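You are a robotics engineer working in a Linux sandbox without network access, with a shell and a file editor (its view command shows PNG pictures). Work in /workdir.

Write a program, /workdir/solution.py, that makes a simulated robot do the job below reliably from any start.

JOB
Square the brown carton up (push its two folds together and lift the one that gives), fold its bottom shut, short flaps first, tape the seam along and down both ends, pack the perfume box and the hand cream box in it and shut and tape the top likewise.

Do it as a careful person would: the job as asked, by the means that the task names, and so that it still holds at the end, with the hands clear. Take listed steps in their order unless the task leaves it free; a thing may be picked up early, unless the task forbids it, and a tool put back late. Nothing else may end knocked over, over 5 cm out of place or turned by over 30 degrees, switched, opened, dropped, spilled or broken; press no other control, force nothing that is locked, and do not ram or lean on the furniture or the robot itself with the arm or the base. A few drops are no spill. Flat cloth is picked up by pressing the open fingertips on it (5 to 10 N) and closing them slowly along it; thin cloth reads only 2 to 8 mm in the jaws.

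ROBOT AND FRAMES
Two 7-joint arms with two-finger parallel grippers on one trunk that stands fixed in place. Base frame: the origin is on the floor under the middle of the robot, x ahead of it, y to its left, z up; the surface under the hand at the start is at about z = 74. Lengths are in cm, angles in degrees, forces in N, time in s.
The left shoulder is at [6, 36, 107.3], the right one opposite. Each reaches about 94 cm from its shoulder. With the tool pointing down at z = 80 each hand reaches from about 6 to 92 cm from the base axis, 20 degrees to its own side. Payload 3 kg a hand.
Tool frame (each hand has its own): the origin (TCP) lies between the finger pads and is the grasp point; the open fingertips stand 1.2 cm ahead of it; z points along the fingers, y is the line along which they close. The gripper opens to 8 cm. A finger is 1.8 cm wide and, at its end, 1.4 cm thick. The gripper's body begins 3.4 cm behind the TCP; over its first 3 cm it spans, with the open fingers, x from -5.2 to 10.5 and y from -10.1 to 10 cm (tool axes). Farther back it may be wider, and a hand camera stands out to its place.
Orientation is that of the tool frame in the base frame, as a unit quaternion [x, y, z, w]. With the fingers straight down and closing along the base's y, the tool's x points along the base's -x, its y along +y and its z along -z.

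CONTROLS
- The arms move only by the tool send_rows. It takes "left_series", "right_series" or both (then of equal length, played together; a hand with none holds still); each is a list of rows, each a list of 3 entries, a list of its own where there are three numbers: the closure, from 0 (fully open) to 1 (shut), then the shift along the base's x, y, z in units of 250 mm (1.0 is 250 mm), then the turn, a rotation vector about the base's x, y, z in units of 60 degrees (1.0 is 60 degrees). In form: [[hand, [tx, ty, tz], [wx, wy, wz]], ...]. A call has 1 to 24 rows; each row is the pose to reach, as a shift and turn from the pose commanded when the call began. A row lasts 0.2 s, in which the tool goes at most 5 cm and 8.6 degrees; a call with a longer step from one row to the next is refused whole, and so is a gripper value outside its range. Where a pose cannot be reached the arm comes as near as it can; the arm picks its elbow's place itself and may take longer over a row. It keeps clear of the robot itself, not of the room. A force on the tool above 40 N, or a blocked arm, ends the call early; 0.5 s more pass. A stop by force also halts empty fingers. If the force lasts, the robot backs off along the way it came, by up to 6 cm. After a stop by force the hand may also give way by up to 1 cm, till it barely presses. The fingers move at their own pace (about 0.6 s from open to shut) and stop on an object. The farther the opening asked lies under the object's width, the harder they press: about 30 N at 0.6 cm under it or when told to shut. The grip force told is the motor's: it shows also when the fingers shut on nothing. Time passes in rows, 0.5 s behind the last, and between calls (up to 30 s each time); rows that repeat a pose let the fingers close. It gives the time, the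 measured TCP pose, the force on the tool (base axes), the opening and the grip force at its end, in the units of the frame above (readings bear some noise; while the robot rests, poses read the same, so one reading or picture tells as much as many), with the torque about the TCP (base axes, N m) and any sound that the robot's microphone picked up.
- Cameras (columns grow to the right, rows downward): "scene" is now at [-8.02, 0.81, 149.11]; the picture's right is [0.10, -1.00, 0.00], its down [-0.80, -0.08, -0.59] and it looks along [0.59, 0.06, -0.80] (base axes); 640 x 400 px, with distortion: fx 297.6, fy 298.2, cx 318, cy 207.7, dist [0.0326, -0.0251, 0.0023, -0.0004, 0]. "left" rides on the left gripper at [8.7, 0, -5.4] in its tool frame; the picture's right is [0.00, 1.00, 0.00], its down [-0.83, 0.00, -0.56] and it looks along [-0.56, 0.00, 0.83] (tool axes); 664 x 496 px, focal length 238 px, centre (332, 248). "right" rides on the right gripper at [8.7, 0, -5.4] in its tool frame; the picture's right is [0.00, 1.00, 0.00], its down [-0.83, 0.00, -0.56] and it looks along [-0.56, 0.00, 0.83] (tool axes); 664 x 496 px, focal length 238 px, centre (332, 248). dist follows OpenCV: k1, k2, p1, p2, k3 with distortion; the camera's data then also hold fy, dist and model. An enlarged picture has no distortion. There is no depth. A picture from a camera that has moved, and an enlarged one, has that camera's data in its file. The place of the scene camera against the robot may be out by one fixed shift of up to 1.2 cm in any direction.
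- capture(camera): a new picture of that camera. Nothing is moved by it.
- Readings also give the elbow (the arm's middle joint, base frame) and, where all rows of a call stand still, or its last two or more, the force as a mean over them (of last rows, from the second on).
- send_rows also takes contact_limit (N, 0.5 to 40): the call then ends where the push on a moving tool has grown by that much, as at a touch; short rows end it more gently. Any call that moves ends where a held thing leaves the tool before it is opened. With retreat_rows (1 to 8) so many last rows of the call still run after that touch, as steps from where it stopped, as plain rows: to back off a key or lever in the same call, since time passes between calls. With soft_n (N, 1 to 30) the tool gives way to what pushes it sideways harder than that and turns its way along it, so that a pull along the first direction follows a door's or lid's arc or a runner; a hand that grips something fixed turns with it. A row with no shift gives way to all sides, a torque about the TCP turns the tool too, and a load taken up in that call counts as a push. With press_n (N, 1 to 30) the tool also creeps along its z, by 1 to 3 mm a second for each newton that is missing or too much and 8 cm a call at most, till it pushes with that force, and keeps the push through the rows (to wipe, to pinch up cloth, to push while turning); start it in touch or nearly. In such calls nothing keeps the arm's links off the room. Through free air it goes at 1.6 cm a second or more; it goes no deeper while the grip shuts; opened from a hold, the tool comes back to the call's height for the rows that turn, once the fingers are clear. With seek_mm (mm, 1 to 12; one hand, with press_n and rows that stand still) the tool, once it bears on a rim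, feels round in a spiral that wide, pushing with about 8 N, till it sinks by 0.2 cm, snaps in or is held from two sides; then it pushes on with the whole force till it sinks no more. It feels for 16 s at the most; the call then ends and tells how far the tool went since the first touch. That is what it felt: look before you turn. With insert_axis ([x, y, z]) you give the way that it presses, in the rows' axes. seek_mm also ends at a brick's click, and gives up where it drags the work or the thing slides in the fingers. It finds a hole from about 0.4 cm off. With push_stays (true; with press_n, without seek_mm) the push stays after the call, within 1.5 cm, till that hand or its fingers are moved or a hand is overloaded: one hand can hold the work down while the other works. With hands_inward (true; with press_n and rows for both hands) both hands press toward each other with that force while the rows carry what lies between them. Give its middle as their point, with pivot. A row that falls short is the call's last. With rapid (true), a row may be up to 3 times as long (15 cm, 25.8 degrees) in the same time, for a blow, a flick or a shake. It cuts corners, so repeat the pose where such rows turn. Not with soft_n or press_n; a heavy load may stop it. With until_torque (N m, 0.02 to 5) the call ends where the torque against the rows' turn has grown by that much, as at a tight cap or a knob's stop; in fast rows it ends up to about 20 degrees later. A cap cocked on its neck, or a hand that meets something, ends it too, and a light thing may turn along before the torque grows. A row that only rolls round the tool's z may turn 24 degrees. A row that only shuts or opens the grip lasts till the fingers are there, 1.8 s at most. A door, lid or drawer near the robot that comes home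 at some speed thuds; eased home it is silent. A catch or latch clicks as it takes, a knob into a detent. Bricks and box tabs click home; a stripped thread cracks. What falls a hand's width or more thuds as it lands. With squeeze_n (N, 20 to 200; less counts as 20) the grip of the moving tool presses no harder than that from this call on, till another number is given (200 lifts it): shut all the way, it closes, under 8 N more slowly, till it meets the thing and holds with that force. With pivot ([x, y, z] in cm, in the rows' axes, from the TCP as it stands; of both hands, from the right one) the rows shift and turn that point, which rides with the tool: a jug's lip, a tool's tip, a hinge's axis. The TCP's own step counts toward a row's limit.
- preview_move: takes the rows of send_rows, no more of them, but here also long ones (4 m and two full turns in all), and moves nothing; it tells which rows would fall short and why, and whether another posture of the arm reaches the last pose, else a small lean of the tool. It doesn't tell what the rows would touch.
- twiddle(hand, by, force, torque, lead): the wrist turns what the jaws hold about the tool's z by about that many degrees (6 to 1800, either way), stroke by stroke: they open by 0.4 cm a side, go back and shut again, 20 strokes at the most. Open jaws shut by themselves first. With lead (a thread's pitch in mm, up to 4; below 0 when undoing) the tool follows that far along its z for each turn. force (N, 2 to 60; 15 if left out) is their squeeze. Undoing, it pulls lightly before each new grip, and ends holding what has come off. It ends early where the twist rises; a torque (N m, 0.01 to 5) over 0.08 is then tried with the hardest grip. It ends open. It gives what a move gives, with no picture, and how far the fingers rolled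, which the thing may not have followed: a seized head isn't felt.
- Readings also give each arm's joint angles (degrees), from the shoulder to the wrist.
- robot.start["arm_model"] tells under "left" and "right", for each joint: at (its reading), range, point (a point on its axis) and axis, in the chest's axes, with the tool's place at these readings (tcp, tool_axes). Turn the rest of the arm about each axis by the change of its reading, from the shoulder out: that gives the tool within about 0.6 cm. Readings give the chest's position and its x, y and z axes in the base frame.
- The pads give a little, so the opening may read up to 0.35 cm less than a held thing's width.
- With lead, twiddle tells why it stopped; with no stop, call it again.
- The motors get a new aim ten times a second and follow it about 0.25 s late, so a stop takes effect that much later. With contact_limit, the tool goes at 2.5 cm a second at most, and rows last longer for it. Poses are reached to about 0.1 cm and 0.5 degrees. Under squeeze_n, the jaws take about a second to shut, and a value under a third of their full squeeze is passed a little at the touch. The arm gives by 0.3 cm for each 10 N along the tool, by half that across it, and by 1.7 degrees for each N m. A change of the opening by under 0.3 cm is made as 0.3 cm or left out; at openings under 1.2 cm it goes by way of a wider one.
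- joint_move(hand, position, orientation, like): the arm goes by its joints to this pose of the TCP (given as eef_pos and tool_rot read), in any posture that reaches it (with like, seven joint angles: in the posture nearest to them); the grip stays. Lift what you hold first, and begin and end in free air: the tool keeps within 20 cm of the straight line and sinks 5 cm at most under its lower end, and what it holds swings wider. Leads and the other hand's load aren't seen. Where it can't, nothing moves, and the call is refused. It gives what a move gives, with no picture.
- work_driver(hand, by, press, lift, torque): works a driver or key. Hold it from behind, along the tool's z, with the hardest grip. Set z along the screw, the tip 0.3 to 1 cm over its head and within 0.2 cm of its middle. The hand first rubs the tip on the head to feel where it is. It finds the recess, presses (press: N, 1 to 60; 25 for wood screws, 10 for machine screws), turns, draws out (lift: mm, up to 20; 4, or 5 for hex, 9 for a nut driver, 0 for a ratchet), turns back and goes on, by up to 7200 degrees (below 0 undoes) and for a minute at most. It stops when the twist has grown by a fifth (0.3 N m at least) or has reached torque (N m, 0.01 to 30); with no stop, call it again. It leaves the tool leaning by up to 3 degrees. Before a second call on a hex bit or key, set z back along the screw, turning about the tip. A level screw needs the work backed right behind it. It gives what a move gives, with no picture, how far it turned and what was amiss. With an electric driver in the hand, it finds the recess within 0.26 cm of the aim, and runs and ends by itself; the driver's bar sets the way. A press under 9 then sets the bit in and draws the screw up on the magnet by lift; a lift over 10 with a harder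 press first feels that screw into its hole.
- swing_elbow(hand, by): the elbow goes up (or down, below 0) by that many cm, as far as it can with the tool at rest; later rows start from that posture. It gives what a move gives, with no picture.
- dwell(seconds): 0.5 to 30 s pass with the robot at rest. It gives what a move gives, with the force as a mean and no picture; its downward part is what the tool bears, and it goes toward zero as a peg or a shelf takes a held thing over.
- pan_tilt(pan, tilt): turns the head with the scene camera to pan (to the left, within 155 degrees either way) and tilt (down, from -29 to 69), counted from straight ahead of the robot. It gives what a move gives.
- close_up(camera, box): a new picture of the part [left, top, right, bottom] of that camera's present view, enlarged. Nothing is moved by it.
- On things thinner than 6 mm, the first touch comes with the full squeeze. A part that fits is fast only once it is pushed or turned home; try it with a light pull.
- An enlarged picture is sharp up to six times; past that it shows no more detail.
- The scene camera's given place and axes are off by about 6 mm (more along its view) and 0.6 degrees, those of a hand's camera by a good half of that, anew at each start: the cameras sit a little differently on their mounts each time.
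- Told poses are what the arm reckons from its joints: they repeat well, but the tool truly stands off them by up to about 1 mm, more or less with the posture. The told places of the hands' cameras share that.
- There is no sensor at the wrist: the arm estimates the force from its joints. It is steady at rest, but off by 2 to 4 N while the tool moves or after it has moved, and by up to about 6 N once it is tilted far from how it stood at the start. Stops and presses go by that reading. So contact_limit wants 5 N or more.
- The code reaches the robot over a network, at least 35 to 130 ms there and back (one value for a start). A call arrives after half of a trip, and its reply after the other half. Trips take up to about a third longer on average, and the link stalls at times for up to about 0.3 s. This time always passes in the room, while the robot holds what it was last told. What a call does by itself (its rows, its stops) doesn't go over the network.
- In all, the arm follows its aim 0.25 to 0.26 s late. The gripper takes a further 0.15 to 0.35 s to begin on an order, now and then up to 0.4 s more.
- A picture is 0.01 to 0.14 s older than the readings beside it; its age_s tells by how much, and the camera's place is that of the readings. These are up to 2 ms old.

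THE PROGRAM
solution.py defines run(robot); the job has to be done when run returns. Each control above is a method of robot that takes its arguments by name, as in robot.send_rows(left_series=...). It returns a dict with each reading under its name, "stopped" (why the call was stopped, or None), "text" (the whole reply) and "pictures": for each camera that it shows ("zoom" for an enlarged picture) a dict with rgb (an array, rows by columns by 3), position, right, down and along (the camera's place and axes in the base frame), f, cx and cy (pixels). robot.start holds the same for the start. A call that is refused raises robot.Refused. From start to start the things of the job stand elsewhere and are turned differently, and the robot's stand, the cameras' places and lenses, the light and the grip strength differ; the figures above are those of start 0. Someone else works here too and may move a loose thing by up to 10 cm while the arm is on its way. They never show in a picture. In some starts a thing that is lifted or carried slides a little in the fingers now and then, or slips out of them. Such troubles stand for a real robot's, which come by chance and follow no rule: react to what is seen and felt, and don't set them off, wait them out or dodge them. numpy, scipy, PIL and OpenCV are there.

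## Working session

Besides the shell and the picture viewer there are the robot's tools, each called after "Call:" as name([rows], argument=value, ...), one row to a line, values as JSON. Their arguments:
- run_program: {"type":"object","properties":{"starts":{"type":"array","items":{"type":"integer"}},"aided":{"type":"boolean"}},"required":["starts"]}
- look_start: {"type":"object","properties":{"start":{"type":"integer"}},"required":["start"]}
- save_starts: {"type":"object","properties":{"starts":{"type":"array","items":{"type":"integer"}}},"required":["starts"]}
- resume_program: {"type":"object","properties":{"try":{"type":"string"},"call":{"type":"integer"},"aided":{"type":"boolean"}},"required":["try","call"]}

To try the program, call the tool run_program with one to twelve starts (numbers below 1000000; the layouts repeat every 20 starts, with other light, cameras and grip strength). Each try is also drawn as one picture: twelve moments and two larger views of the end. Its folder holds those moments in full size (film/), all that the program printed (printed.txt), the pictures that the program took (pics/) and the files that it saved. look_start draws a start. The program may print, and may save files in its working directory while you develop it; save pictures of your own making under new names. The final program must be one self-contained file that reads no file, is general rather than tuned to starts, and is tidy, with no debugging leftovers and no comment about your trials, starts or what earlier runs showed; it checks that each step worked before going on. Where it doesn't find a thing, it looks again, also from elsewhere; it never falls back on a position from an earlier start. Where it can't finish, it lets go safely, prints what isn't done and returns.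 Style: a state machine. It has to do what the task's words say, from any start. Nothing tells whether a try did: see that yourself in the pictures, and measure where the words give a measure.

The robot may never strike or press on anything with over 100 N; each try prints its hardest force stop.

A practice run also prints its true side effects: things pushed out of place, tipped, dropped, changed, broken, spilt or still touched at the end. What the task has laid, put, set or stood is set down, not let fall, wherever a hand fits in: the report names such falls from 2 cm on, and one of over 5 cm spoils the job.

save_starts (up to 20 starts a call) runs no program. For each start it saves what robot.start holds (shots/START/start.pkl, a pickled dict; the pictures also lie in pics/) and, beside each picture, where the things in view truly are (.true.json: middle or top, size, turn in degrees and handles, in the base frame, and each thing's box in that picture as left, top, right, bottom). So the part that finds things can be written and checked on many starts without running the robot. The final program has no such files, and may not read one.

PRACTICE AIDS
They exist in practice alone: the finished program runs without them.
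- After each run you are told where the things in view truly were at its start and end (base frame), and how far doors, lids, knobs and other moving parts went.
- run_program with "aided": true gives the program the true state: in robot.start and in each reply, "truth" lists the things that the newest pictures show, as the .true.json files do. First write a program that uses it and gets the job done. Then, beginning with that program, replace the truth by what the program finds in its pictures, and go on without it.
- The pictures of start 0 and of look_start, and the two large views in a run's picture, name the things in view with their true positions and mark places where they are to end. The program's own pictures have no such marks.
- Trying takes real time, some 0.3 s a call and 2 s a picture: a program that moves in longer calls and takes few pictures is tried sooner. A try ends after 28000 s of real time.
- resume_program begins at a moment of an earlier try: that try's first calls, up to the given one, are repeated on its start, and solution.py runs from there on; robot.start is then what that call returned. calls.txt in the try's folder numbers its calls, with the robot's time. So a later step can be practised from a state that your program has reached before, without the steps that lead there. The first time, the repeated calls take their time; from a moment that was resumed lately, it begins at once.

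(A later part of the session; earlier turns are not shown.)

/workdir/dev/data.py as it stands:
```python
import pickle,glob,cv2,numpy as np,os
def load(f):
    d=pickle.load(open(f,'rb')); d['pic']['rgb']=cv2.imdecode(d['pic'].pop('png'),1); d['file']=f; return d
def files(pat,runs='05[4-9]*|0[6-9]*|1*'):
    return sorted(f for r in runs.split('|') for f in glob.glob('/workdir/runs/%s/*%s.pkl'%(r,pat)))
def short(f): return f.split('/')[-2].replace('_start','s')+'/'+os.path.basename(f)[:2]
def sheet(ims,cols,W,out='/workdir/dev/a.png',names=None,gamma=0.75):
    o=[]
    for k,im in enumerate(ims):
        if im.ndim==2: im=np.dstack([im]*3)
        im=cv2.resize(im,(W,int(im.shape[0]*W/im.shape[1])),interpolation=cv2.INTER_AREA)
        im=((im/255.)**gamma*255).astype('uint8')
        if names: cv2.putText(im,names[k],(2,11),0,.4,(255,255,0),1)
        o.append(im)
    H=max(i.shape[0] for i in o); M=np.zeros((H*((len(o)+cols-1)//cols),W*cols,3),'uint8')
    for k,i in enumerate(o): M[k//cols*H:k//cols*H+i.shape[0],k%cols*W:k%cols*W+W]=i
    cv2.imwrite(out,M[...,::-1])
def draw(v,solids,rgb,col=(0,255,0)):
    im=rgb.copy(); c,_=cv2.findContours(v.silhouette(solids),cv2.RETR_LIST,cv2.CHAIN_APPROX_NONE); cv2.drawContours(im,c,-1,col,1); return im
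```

Call:
run_program(starts=[500,501,502,503,504,505,506])

```text
start 500: the program ran to its end; ended at 700 s after 326 calls; force stops 0; side effects: none; picture: runs/147_start500/film.png
truly, at the start (base frame, cm): brown carton middle [46.0, -15.2, 74.2], turned -63.0 degrees; perfume box middle [50.8, 27.9, 76.4], turned -173.0 degrees; brown carton inside top [42.2, -17.1, 81.8], turned -63.0 degrees; hand cream box middle [52.7, 16.1, 76.2], turned -169.0 degrees; brown carton back wall middle [52.7, -28.6, 75.1], turned to 178.0 degrees (shut 90.0, open 0.0); brown carton back bottom flap middle [45.0, -32.5, 75.1], turned to 0.0 degrees (shut 90.0, open 0.0); brown carton back top flap middle [60.4, -24.7, 75.1], turned to 0.0 degrees (shut 90.0, open 0.0); brown carton front bottom flap middle [38.3, -19.1, 74.2], turned to 0.0 degrees (shut 90.0, open 0.0); wooden tray middle [51.7, 22.0, 74.6], turned -81.0 degrees; brown carton front top flap middle [53.7, -11.3, 74.2], turned to 0.0 degrees (shut 90.0, open 0.0); brown carton left wall middle [44.4, -12.0, 74.8], turned to 2.0 degrees (shut 90.0, open 0.0); brown carton left bottom flap middle [37.0, -15.7, 74.8], turned to 0.0 degrees (shut 90.0, open 0.0); brown carton left top flap middle [51.8, -8.3, 74.8], turned to 0.0 degrees (shut 90.0, open 0.0); red tape gun middle [52.4, -55.4, 76.9], turned 18.0 degrees; carton leaflet middle [90.8, -22.5, 87.3], turned -82.0 degrees
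truly, at the end (base frame, cm): brown carton middle [52.3, -6.1, 79.0], turned 25.0 degrees; red tape gun middle [52.8, -55.2, 76.9], turned 18.0 degrees; wooden tray middle [51.7, 22.0, 74.6], turned -81.0 degrees; brown carton left top flap middle [48.9, -16.1, 83.2], turned to 93.1 degrees (shut 90.0, open 0.0); brown carton back top flap middle [57.3, -16.5, 83.8], turned to 90.4 degrees (shut 90.0, open 0.0); brown carton left wall middle [45.4, -17.7, 79.0], turned to 89.3 degrees (shut 90.0, open 0.0); brown carton back wall middle [58.9, -19.9, 79.0], turned to 90.7 degrees (shut 90.0, open 0.0); brown carton front top flap middle [53.9, -9.5, 83.8], turned to 90.5 degrees (shut 90.0, open 0.0)
truly, parts that move: brown carton back wall turns from 90 (shut) to 0 (open) degrees: 178 at the start, 46.9 to 178 on the way, 90.7 at the end; brown carton back bottom flap turns from 90 (shut) to 0 (open) degrees: 0 at the start, 0 to 90.6 on the way, 90 at the end; brown carton back top flap turns from 90 (shut) to 0 (open) degrees: 0 at the start, -93.8 to 90.5 on the way, 90.4 at the end; brown carton front bottom flap turns from 90 (shut) to 0 (open) degrees: 0 at the start, 0 to 90.5 on the way, 90 at the end; brown carton front top flap turns from 90 (shut) to 0 (open) degrees: 0 at the start, -94.3 to 90.5 on the way, 90.5 at the end; brown carton left wall turns from 90 (shut) to 0 (open) degrees: 2 at the start, 2 to 133.1 on the way, 89.3 at the end; brown carton left bottom flap turns from 90 (shut) to 0 (open) degrees: 0 at the start, 0 to 154.6 on the way, 89.7 at the end; brown carton left top flap turns from 90 (shut) to 0 (open) degrees: 0 at the start, 0 to 155.7 on the way, 93.1 at the end
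The carton is packed and taped.

start 501: the program ran to its end; ended at 755 s after 339 calls; force stops 0; side effects: none; picture: runs/147_start501/film.png
truly, at the start (base frame, cm): brown carton middle [70.1, -10.1, 74.2], turned -70.0 degrees; perfume box middle [77.6, 17.5, 76.4], turned 36.0 degrees; brown carton inside top [66.1, -11.5, 81.8], turned -70.0 degrees; hand cream box middle [70.1, 26.9, 76.2], turned 41.0 degrees; brown carton back bottom flap middle [67.0, -27.1, 75.1], turned to 0.0 degrees (shut 90.0, open 0.0); brown carton front bottom flap middle [62.0, -13.0, 74.2], turned to 0.0 degrees (shut 90.0, open 0.0); brown carton back wall middle [75.1, -24.2, 75.1], turned to 178.0 degrees (shut 90.0, open 0.0); brown carton left bottom flap middle [61.1, -9.5, 74.8], turned to 0.0 degrees (shut 90.0, open 0.0); brown carton left wall middle [68.9, -6.8, 74.8], turned to 2.0 degrees (shut 90.0, open 0.0); brown carton back top flap middle [83.2, -21.3, 75.1], turned to 0.0 degrees (shut 90.0, open 0.0); brown carton front top flap middle [78.2, -7.2, 74.2], turned to 0.0 degrees (shut 90.0, open 0.0); brown carton left top flap middle [76.7, -4.0, 74.8], turned to 0.0 degrees (shut 90.0, open 0.0); red tape gun middle [72.1, -49.6, 76.9], turned -13.0 degrees
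truly, at the end (base frame, cm): brown carton middle [57.0, -8.0, 79.0], turned 18.0 degrees; brown carton left top flap middle [52.5, -17.4, 83.3], turned to 91.9 degrees (shut 90.0, open 0.0); brown carton back top flap middle [60.9, -18.8, 83.8], turned to 90.5 degrees (shut 90.0, open 0.0); brown carton left wall middle [48.9, -18.7, 79.0], turned to 88.3 degrees (shut 90.0, open 0.0); brown carton back wall middle [62.1, -22.5, 79.0], turned to 91.7 degrees (shut 90.0, open 0.0); brown carton front top flap middle [58.1, -11.6, 83.8], turned to 90.4 degrees (shut 90.0, open 0.0)
truly, parts that move: brown carton back bottom flap turns from 90 (shut) to 0 (open) degrees: 0 at the start, 0 to 90.4 on the way, 90 at the end; brown carton front bottom flap turns from 90 (shut) to 0 (open) degrees: 0 at the start, 0 to 90.4 on the way, 90 at the end; brown carton back wall turns from 90 (shut) to 0 (open) degrees: 178 at the start, 45 to 178 on the way, 91.7 at the end; brown carton left bottom flap turns from 90 (shut) to 0 (open) degrees: 0 at the start, 0 to 155 on the way, 89.9 at the end; brown carton left wall turns from 90 (shut) to 0 (open) degrees: 2 at the start, 2 to 135 on the way, 88.3 at the end; brown carton back top flap turns from 90 (shut) to 0 (open) degrees: 0 at the start, -93.9 to 90.5 on the way, 90.5 at the end; brown carton front top flap turns from 90 (shut) to 0 (open) degrees: 0 at the start, -93.4 to 90.4 on the way, 90.4 at the end; brown carton left top flap turns from 90 (shut) to 0 (open) degrees: 0 at the start, 0 to 153.3 on the way, 91.9 at the end
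The carton is packed and taped.

start 502: the program ran to its end; ended at 721 s after 325 calls; force stops 0; side effects: none; picture: runs/147_start502/film.png
truly, at the start (base frame, cm): brown carton middle [63.2, -15.4, 74.2], turned -79.0 degrees; perfume box middle [76.9, 11.3, 76.4], turned 52.0 degrees; brown carton inside top [59.1, -16.3, 81.8], turned -79.0 degrees; hand cream box middle [67.2, 18.4, 76.2], turned 56.0 degrees; brown carton back bottom flap middle [57.6, -31.8, 75.1], turned to 0.0 degrees (shut 90.0, open 0.0); brown carton front bottom flap middle [54.7, -17.1, 74.2], turned to 0.0 degrees (shut 90.0, open 0.0); brown carton left bottom flap middle [54.4, -13.6, 74.8], turned to 0.0 degrees (shut 90.0, open 0.0); brown carton back wall middle [66.1, -30.1, 75.1], turned to 178.0 degrees (shut 90.0, open 0.0); wooden tray middle [72.1, 14.8, 74.6], turned 144.0 degrees; brown carton left wall middle [62.5, -12.0, 74.8], turned to 2.0 degrees (shut 90.0, open 0.0); brown carton back top flap middle [74.6, -28.4, 75.1], turned to 0.0 degrees (shut 90.0, open 0.0); brown carton front top flap middle [71.6, -13.7, 74.2], turned to 0.0 degrees (shut 90.0, open 0.0); brown carton left top flap middle [70.6, -10.4, 74.8], turned to 0.0 degrees (shut 90.0, open 0.0); red tape gun middle [61.9, -55.1, 76.9], turned 17.0 degrees
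truly, at the end (base frame, cm): brown carton middle [52.5, -7.9, 79.0], turned 26.0 degrees; brown carton left top flap middle [49.0, -18.3, 83.1], turned to 95.2 degrees (shut 90.0, open 0.0); brown carton back top flap middle [57.1, -18.6, 83.8], turned to 90.3 degrees (shut 90.0, open 0.0); brown carton left wall middle [45.5, -19.8, 79.0], turned to 91.9 degrees (shut 90.0, open 0.0); red tape gun middle [62.1, -54.7, 76.9], turned 18.0 degrees; brown carton back wall middle [58.7, -22.0, 79.0], turned to 88.1 degrees (shut 90.0, open 0.0); brown carton front top flap middle [54.2, -11.4, 83.8], turned to 90.4 degrees (shut 90.0, open 0.0)
truly, parts that move: brown carton back bottom flap turns from 90 (shut) to 0 (open) degrees: 0 at the start, 0 to 90.4 on the way, 90 at the end; brown carton front bottom flap turns from 90 (shut) to 0 (open) degrees: 0 at the start, 0 to 90.4 on the way, 90 at the end; brown carton left bottom flap turns from 90 (shut) to 0 (open) degrees: 0 at the start, 0 to 155.5 on the way, 90.2 at the end; brown carton back wall turns from 90 (shut) to 0 (open) degrees: 178 at the start, 45 to 178 on the way, 88.1 at the end; brown carton left wall turns from 90 (shut) to 0 (open) degrees: 2 at the start, 2 to 135 on the way, 91.9 at the end; brown carton back top flap turns from 90 (shut) to 0 (open) degrees: 0 at the start, -94.4 to 90.5 on the way, 90.3 at the end; brown carton front top flap turns from 90 (shut) to 0 (open) degrees: 0 at the start, -95 to 90.4 on the way, 90.4 at the end; brown carton left top flap turns from 90 (shut) to 0 (open) degrees: 0 at the start, 0 to 158.8 on the way, 95.2 at the end
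The carton is packed and taped.

start 503: the program ran to its end; ended at 690 s after 319 calls; force stops 0; side effects: none; picture: runs/147_start503/film.png
truly, at the start (base frame, cm): brown carton middle [45.5, -8.5, 74.2], turned -90.0 degrees; perfume box middle [49.5, 28.8, 76.4], turned -154.0 degrees; brown carton inside top [41.2, -8.5, 81.8], turned -90.0 degrees; hand cream box middle [55.3, 18.2, 76.2], turned -149.0 degrees; wooden tray middle [52.4, 23.5, 74.6], turned -61.0 degrees; brown carton back wall middle [45.5, -23.5, 75.1], turned to 178.0 degrees (shut 90.0, open 0.0); brown carton back top flap middle [54.1, -23.5, 75.1], turned to 0.0 degrees (shut 90.0, open 0.0); brown carton back bottom flap middle [36.8, -23.5, 75.1], turned to 0.0 degrees (shut 90.0, open 0.0); brown carton front top flap middle [54.1, -8.5, 74.2], turned to 0.0 degrees (shut 90.0, open 0.0); brown carton left wall middle [45.5, -5.0, 74.8], turned to 2.0 degrees (shut 90.0, open 0.0); brown carton left top flap middle [53.7, -5.0, 74.8], turned to 0.0 degrees (shut 90.0, open 0.0); brown carton front bottom flap middle [36.8, -8.5, 74.2], turned to 0.0 degrees (shut 90.0, open 0.0); brown carton left bottom flap middle [37.2, -5.0, 74.8], turned to 0.0 degrees (shut 90.0, open 0.0); red tape gun middle [47.6, -46.9, 76.9], turned 0.0 degrees; carton leaflet middle [85.5, -16.0, 87.3], turned -90.0 degrees
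truly, at the end (base frame, cm): brown carton middle [53.8, -5.5, 79.0], turned 21.0 degrees; red tape gun middle [48.1, -46.5, 76.9], turned 0.0 degrees; wooden tray middle [52.4, 23.5, 74.6], turned -61.0 degrees; brown carton left top flap middle [49.3, -15.6, 83.2], turned to 92.8 degrees (shut 90.0, open 0.0); brown carton back top flap middle [57.2, -16.5, 83.8], turned to 90.4 degrees (shut 90.0, open 0.0); brown carton left wall middle [45.7, -16.8, 79.0], turned to 92.2 degrees (shut 90.0, open 0.0); brown carton back wall middle [58.6, -20.1, 79.0], turned to 87.7 degrees (shut 90.0, open 0.0); brown carton front top flap middle [55.1, -9.1, 83.8], turned to 90.4 degrees (shut 90.0, open 0.0)
truly, parts that move: brown carton back wall turns from 90 (shut) to 0 (open) degrees: 178 at the start, 45.6 to 178 on the way, 87.7 at the end; brown carton back top flap turns from 90 (shut) to 0 (open) degrees: 0 at the start, -93 to 90.4 on the way, 90.4 at the end; brown carton back bottom flap turns from 90 (shut) to 0 (open) degrees: 0 at the start, 0 to 90.4 on the way, 90 at the end; brown carton front top flap turns from 90 (shut) to 0 (open) degrees: 0 at the start, -94.4 to 90.4 on the way, 90.4 at the end; brown carton left wall turns from 90 (shut) to 0 (open) degrees: 2 at the start, 2 to 134.4 on the way, 92.2 at the end; brown carton left top flap turns from 90 (shut) to 0 (open) degrees: 0 at the start, 0 to 154.8 on the way, 92.8 at the end; brown carton front bottom flap turns from 90 (shut) to 0 (open) degrees: 0 at the start, 0 to 90.4 on the way, 90 at the end; brown carton left bottom flap turns from 90 (shut) to 0 (open) degrees: 0 at the start, 0 to 156.1 on the way, 90.6 at the end
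The carton is packed and taped.

start 504: the program ran to its end; ended at 724 s after 341 calls; force stops 0; side effects: none; picture: runs/147_start504/film.png
truly, at the start (base frame, cm): brown carton middle [58.4, -10.5, 74.2], turned 43.0 degrees; perfume box middle [55.7, 18.7, 76.4], turned -45.0 degrees; brown carton inside top [61.3, -13.6, 81.8], turned 43.0 degrees; hand cream box middle [63.8, 27.5, 76.2], turned -40.0 degrees; brown carton left wall middle [55.8, -12.9, 74.8], turned to 2.0 degrees (shut 90.0, open 0.0); brown carton left bottom flap middle [61.4, -18.9, 74.8], turned to 0.0 degrees (shut 90.0, open 0.0); brown carton left top flap middle [50.2, -6.8, 74.8], turned to 0.0 degrees (shut 90.0, open 0.0); brown carton front bottom flap middle [64.3, -16.8, 74.2], turned to 0.0 degrees (shut 90.0, open 0.0); wooden tray middle [59.8, 23.1, 74.6], turned 47.0 degrees; brown carton front top flap middle [52.5, -4.2, 74.2], turned to 0.0 degrees (shut 90.0, open 0.0); brown carton back top flap middle [63.5, 6.0, 75.1], turned to 0.0 degrees (shut 90.0, open 0.0); brown carton back wall middle [69.4, -0.3, 75.1], turned to 178.0 degrees (shut 90.0, open 0.0); brown carton back bottom flap middle [75.3, -6.7, 75.1], turned to 0.0 degrees (shut 90.0, open 0.0); red tape gun middle [60.7, -45.3, 76.9], turned -4.0 degrees
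truly, at the end (base frame, cm): brown carton middle [52.1, -6.2, 79.0], turned 26.0 degrees; red tape gun middle [61.0, -45.8, 76.9], turned -4.0 degrees; brown carton left top flap middle [48.9, -16.4, 83.2], turned to 93.0 degrees (shut 90.0, open 0.0); wooden tray middle [60.2, 23.4, 74.6], turned 49.0 degrees; brown carton back top flap middle [57.1, -16.6, 83.8], turned to 90.5 degrees (shut 90.0, open 0.0); brown carton left wall middle [45.4, -18.0, 79.0], turned to 90.2 degrees (shut 90.0, open 0.0); brown carton back wall middle [58.8, -20.0, 79.0], turned to 89.8 degrees (shut 90.0, open 0.0); brown carton front top flap middle [53.8, -9.6, 83.8], turned to 90.5 degrees (shut 90.0, open 0.0)
truly, parts that move: brown carton left wall turns from 90 (shut) to 0 (open) degrees: 2 at the start, 2 to 134.3 on the way, 90.2 at the end; brown carton left bottom flap turns from 90 (shut) to 0 (open) degrees: 0 at the start, 0 to 152.8 on the way, 89.7 at the end; brown carton left top flap turns from 90 (shut) to 0 (open) degrees: 0 at the start, 0 to 155.3 on the way, 93 at the end; brown carton front bottom flap turns from 90 (shut) to 0 (open) degrees: 0 at the start, 0 to 90.4 on the way, 90.2 at the end; brown carton front top flap turns from 90 (shut) to 0 (open) degrees: 0 at the start, -93.8 to 90.5 on the way, 90.5 at the end; brown carton back top flap turns from 90 (shut) to 0 (open) degrees: 0 at the start, -94.1 to 90.5 on the way, 90.5 at the end; brown carton back wall turns from 90 (shut) to 0 (open) degrees: 178 at the start, 45.7 to 178 on the way, 89.8 at the end; brown carton back bottom flap turns from 90 (shut) to 0 (open) degrees: 0 at the start, 0 to 90.4 on the way, 90 at the end
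The carton is packed and taped.

start 505: the program ran to its end; ended at 686 s after 322 calls; force stops 0; side effects: none; picture: runs/147_start505/film.png
truly, at the start (base frame, cm): brown carton middle [53.6, -10.5, 74.2], turned -55.0 degrees; perfume box middle [47.8, 19.4, 76.4], turned -108.0 degrees; brown carton inside top [50.1, -13.0, 81.8], turned -55.0 degrees; hand cream box middle [59.4, 16.3, 76.2], turned -103.0 degrees; wooden tray middle [53.6, 17.8, 74.6], turned -15.0 degrees; brown carton back wall middle [62.2, -22.8, 75.1], turned to 178.0 degrees (shut 90.0, open 0.0); brown carton back bottom flap middle [55.1, -27.8, 75.1], turned to 0.0 degrees (shut 90.0, open 0.0); brown carton front bottom flap middle [46.5, -15.5, 74.2], turned to 0.0 degrees (shut 90.0, open 0.0); brown carton left wall middle [51.6, -7.7, 74.8], turned to 2.0 degrees (shut 90.0, open 0.0); brown carton left bottom flap middle [44.8, -12.4, 74.8], turned to 0.0 degrees (shut 90.0, open 0.0); brown carton back top flap middle [69.3, -17.9, 75.1], turned to 0.0 degrees (shut 90.0, open 0.0); brown carton front top flap middle [60.7, -5.6, 74.2], turned to 0.0 degrees (shut 90.0, open 0.0); brown carton left top flap middle [58.3, -2.9, 74.8], turned to 0.0 degrees (shut 90.0, open 0.0); red tape gun middle [49.8, -49.7, 76.9], turned -18.0 degrees; carton leaflet middle [91.5, -20.3, 87.3], turned -70.0 degrees
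truly, at the end (base frame, cm): brown carton middle [52.3, -6.2, 79.0], turned 25.0 degrees; red tape gun middle [50.3, -49.9, 76.9], turned -18.0 degrees; wooden tray middle [53.6, 17.8, 74.6], turned -15.0 degrees; brown carton left top flap middle [48.9, -16.2, 83.1], turned to 94.5 degrees (shut 90.0, open 0.0); brown carton back top flap middle [57.3, -16.6, 83.8], turned to 90.6 degrees (shut 90.0, open 0.0); brown carton left wall middle [45.5, -17.9, 79.0], turned to 89.8 degrees (shut 90.0, open 0.0); brown carton back wall middle [58.9, -20.1, 79.0], turned to 90.2 degrees (shut 90.0, open 0.0); brown carton front top flap middle [54.0, -9.6, 83.8], turned to 90.6 degrees (shut 90.0, open 0.0)
truly, parts that move: brown carton back wall turns from 90 (shut) to 0 (open) degrees: 178 at the start, 46.3 to 178 on the way, 90.2 at the end; brown carton back bottom flap turns from 90 (shut) to 0 (open) degrees: 0 at the start, 0 to 90.6 on the way, 90.1 at the end; brown carton front bottom flap turns from 90 (shut) to 0 (open) degrees: 0 at the start, 0 to 90.6 on the way, 90.1 at the end; brown carton left wall turns from 90 (shut) to 0 (open) degrees: 2 at the start, 2 to 133.7 on the way, 89.8 at the end; brown carton left bottom flap turns from 90 (shut) to 0 (open) degrees: 0 at the start, 0 to 157.3 on the way, 91.3 at the end; brown carton back top flap turns from 90 (shut) to 0 (open) degrees: 0 at the start, -94.1 to 90.6 on the way, 90.6 at the end; brown carton front top flap turns from 90 (shut) to 0 (open) degrees: 0 at the start, -93.9 to 90.6 on the way, 90.6 at the end; brown carton left top flap turns from 90 (shut) to 0 (open) degrees: 0 at the start, 0 to 157.8 on the way, 94.5 at the end
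The carton is packed and taped.

start 506: the program ran to its end; ended at 681 s after 318 calls; force stops 0; side effects: none; picture: runs/147_start506/film.png
truly, at the start (base frame, cm): brown carton middle [46.7, -8.9, 74.2], turned -107.0 degrees; perfume box middle [54.6, 26.5, 76.4], turned 114.0 degrees; brown carton inside top [42.6, -7.6, 81.8], turned -107.0 degrees; hand cream box middle [43.8, 21.3, 76.2], turned 119.0 degrees; brown carton back top flap middle [50.5, -25.7, 75.1], turned to 0.0 degrees (shut 90.0, open 0.0); brown carton back wall middle [42.3, -23.2, 75.1], turned to 178.0 degrees (shut 90.0, open 0.0); brown carton front top flap middle [54.9, -11.4, 74.2], turned to 0.0 degrees (shut 90.0, open 0.0); wooden tray middle [49.2, 23.9, 74.6], turned -154.0 degrees; brown carton left top flap middle [55.6, -7.9, 74.8], turned to 0.0 degrees (shut 90.0, open 0.0); red tape gun middle [50.8, -50.8, 76.9], turned -3.0 degrees; brown carton left wall middle [47.7, -5.5, 74.8], turned to 2.0 degrees (shut 90.0, open 0.0); brown carton back bottom flap middle [34.0, -20.6, 75.1], turned to 0.0 degrees (shut 90.0, open 0.0); carton leaflet middle [90.5, -25.0, 87.3], turned -84.0 degrees; brown carton front bottom flap middle [38.4, -6.3, 74.2], turned to 0.0 degrees (shut 90.0, open 0.0); brown carton left bottom flap middle [39.8, -3.1, 74.8], turned to 0.0 degrees (shut 90.0, open 0.0)
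truly, at the end (base frame, cm): brown carton middle [52.9, -5.8, 79.0], turned 25.0 degrees; red tape gun middle [51.2, -51.0, 76.9], turned -4.0 degrees; wooden tray middle [49.2, 23.9, 74.6], turned -154.0 degrees; brown carton left top flap middle [49.4, -16.0, 83.2], turned to 92.6 degrees (shut 90.0, open 0.0); brown carton back top flap middle [57.6, -16.4, 83.8], turned to 90.4 degrees (shut 90.0, open 0.0); brown carton left wall middle [45.9, -17.5, 79.0], turned to 90.8 degrees (shut 90.0, open 0.0); brown carton back wall middle [59.2, -19.8, 79.0], turned to 89.2 degrees (shut 90.0, open 0.0); brown carton front top flap middle [54.5, -9.3, 83.8], turned to 90.5 degrees (shut 90.0, open 0.0)
truly, parts that move: brown carton back top flap turns from 90 (shut) to 0 (open) degrees: 0 at the start, -93.9 to 90.5 on the way, 90.4 at the end; brown carton back wall turns from 90 (shut) to 0 (open) degrees: 178 at the start, 45 to 178 on the way, 89.2 at the end; brown carton front top flap turns from 90 (shut) to 0 (open) degrees: 0 at the start, -92.9 to 90.5 on the way, 90.5 at the end; brown carton left top flap turns from 90 (shut) to 0 (open) degrees: 0 at the start, 0 to 154.7 on the way, 92.6 at the end; brown carton left wall turns from 90 (shut) to 0 (open) degrees: 2 at the start, 2 to 135 on the way, 90.8 at the end; brown carton back bottom flap turns from 90 (shut) to 0 (open) degrees: 0 at the start, 0 to 90.5 on the way, 90 at the end; brown carton front bottom flap turns from 90 (shut) to 0 (open) degrees: 0 at the start, 0 to 90.6 on the way, 90 at the end; brown carton left bottom flap turns from 90 (shut) to 0 (open) degrees: 0 at the start, 0 to 156 on the way, 90.5 at the end
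The carton is packed and taped.
```

```bash
cd /workdir && cmp solution.py dev/final_147.py && echo same; cat dev/proof.py; python3 dev/proof.py '147_*'; for d in runs/147_*; do echo $d: $(cat $d/printed.txt); done
```

```text
same
"""contact sheet for final-build runs: bottom (near, far), contents, top (near, far)"""
import sys; sys.path.insert(0,'/workdir/dev')
from data import *
import json
ims=[];names=[]
def rd(f): return cv2.imread(f)[...,::-1]
def mid(im,k=.33,up=.8,dn=1.0):
    h,w=im.shape[:2]; k=min(h,w)*k
    return cv2.resize(im[max(0,int(h/2-k*up)):int(h/2+k*dn),int(w/2-k):int(w/2+k)],(300,270),interpolation=cv2.INTER_AREA)
for r in sys.argv[1:]:
  for d in sorted(glob.glob('/workdir/runs/'+r)):
    al=sorted(glob.glob(d+'/pics/*.png'),key=lambda f:int(os.path.basename(f).split('_')[0]))
    kind=[os.path.basename(f).split('_')[1][:-4] for f in al]
    checks=[]
    for i in range(4,len(al)):
        if kind[i-3:i+1]==['zoom','left','right','right']:
            j=json.load(open(al[i][:-4]+'.json')); 
            prev=json.load(open(al[i-4][:-4]+'.json'))
            if j['position'][0]>66 and j['position'][2]<112 and j['along'][0]<-.2 and j['position'][1]>-30: checks.append(i)
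    lefts=[i for i in range(len(al)-1) if kind[i]=='left' and kind[i+1]!='right']
    packed=next(i for i in range(lefts[-1],len(al)) if kind[i]=='zoom')
    tag=d.split('start')[-1]
    print(tag,[os.path.basename(al[i]) for i in checks],os.path.basename(al[packed]))
    b=[i for i in checks if i<packed][-1]; t=checks[-1]
    for i,nm in((b,'bottom'),(t,'top')):
        ims+=[mid(rd(al[i-3])),cv2.resize(rd(al[i])[190:390,225:445],(300,270))]; names+=[tag+' '+nm,'far wall']
        if nm=='bottom': ims.append(mid(rd(al[packed]),.36,.9,.9)); names.append('packed')
sheet(ims,5,230,names=names,gamma=.6)
500 ['181_right.png', '371_right.png'] 275_zoom.png
501 ['189_right.png', '385_right.png'] 282_zoom.png
502 ['181_right.png', '368_right.png'] 275_zoom.png
503 ['178_right.png', '362_right.png'] 272_zoom.png
504 ['199_right.png', '387_right.png'] 295_zoom.png
505 ['180_right.png', '365_right.png'] 273_zoom.png
506 ['177_right.png', '362_right.png'] 271_zoom.png
runs/147_start500: The carton is packed and taped.
runs/147_start501: The carton is packed and taped.
runs/147_start502: The carton is packed and taped.
runs/147_start503: The carton is packed and taped.
runs/147_start504: The carton is packed and taped.
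runs/147_start505: The carton is packed and taped.
runs/147_start506: The carton is packed and taped.
```

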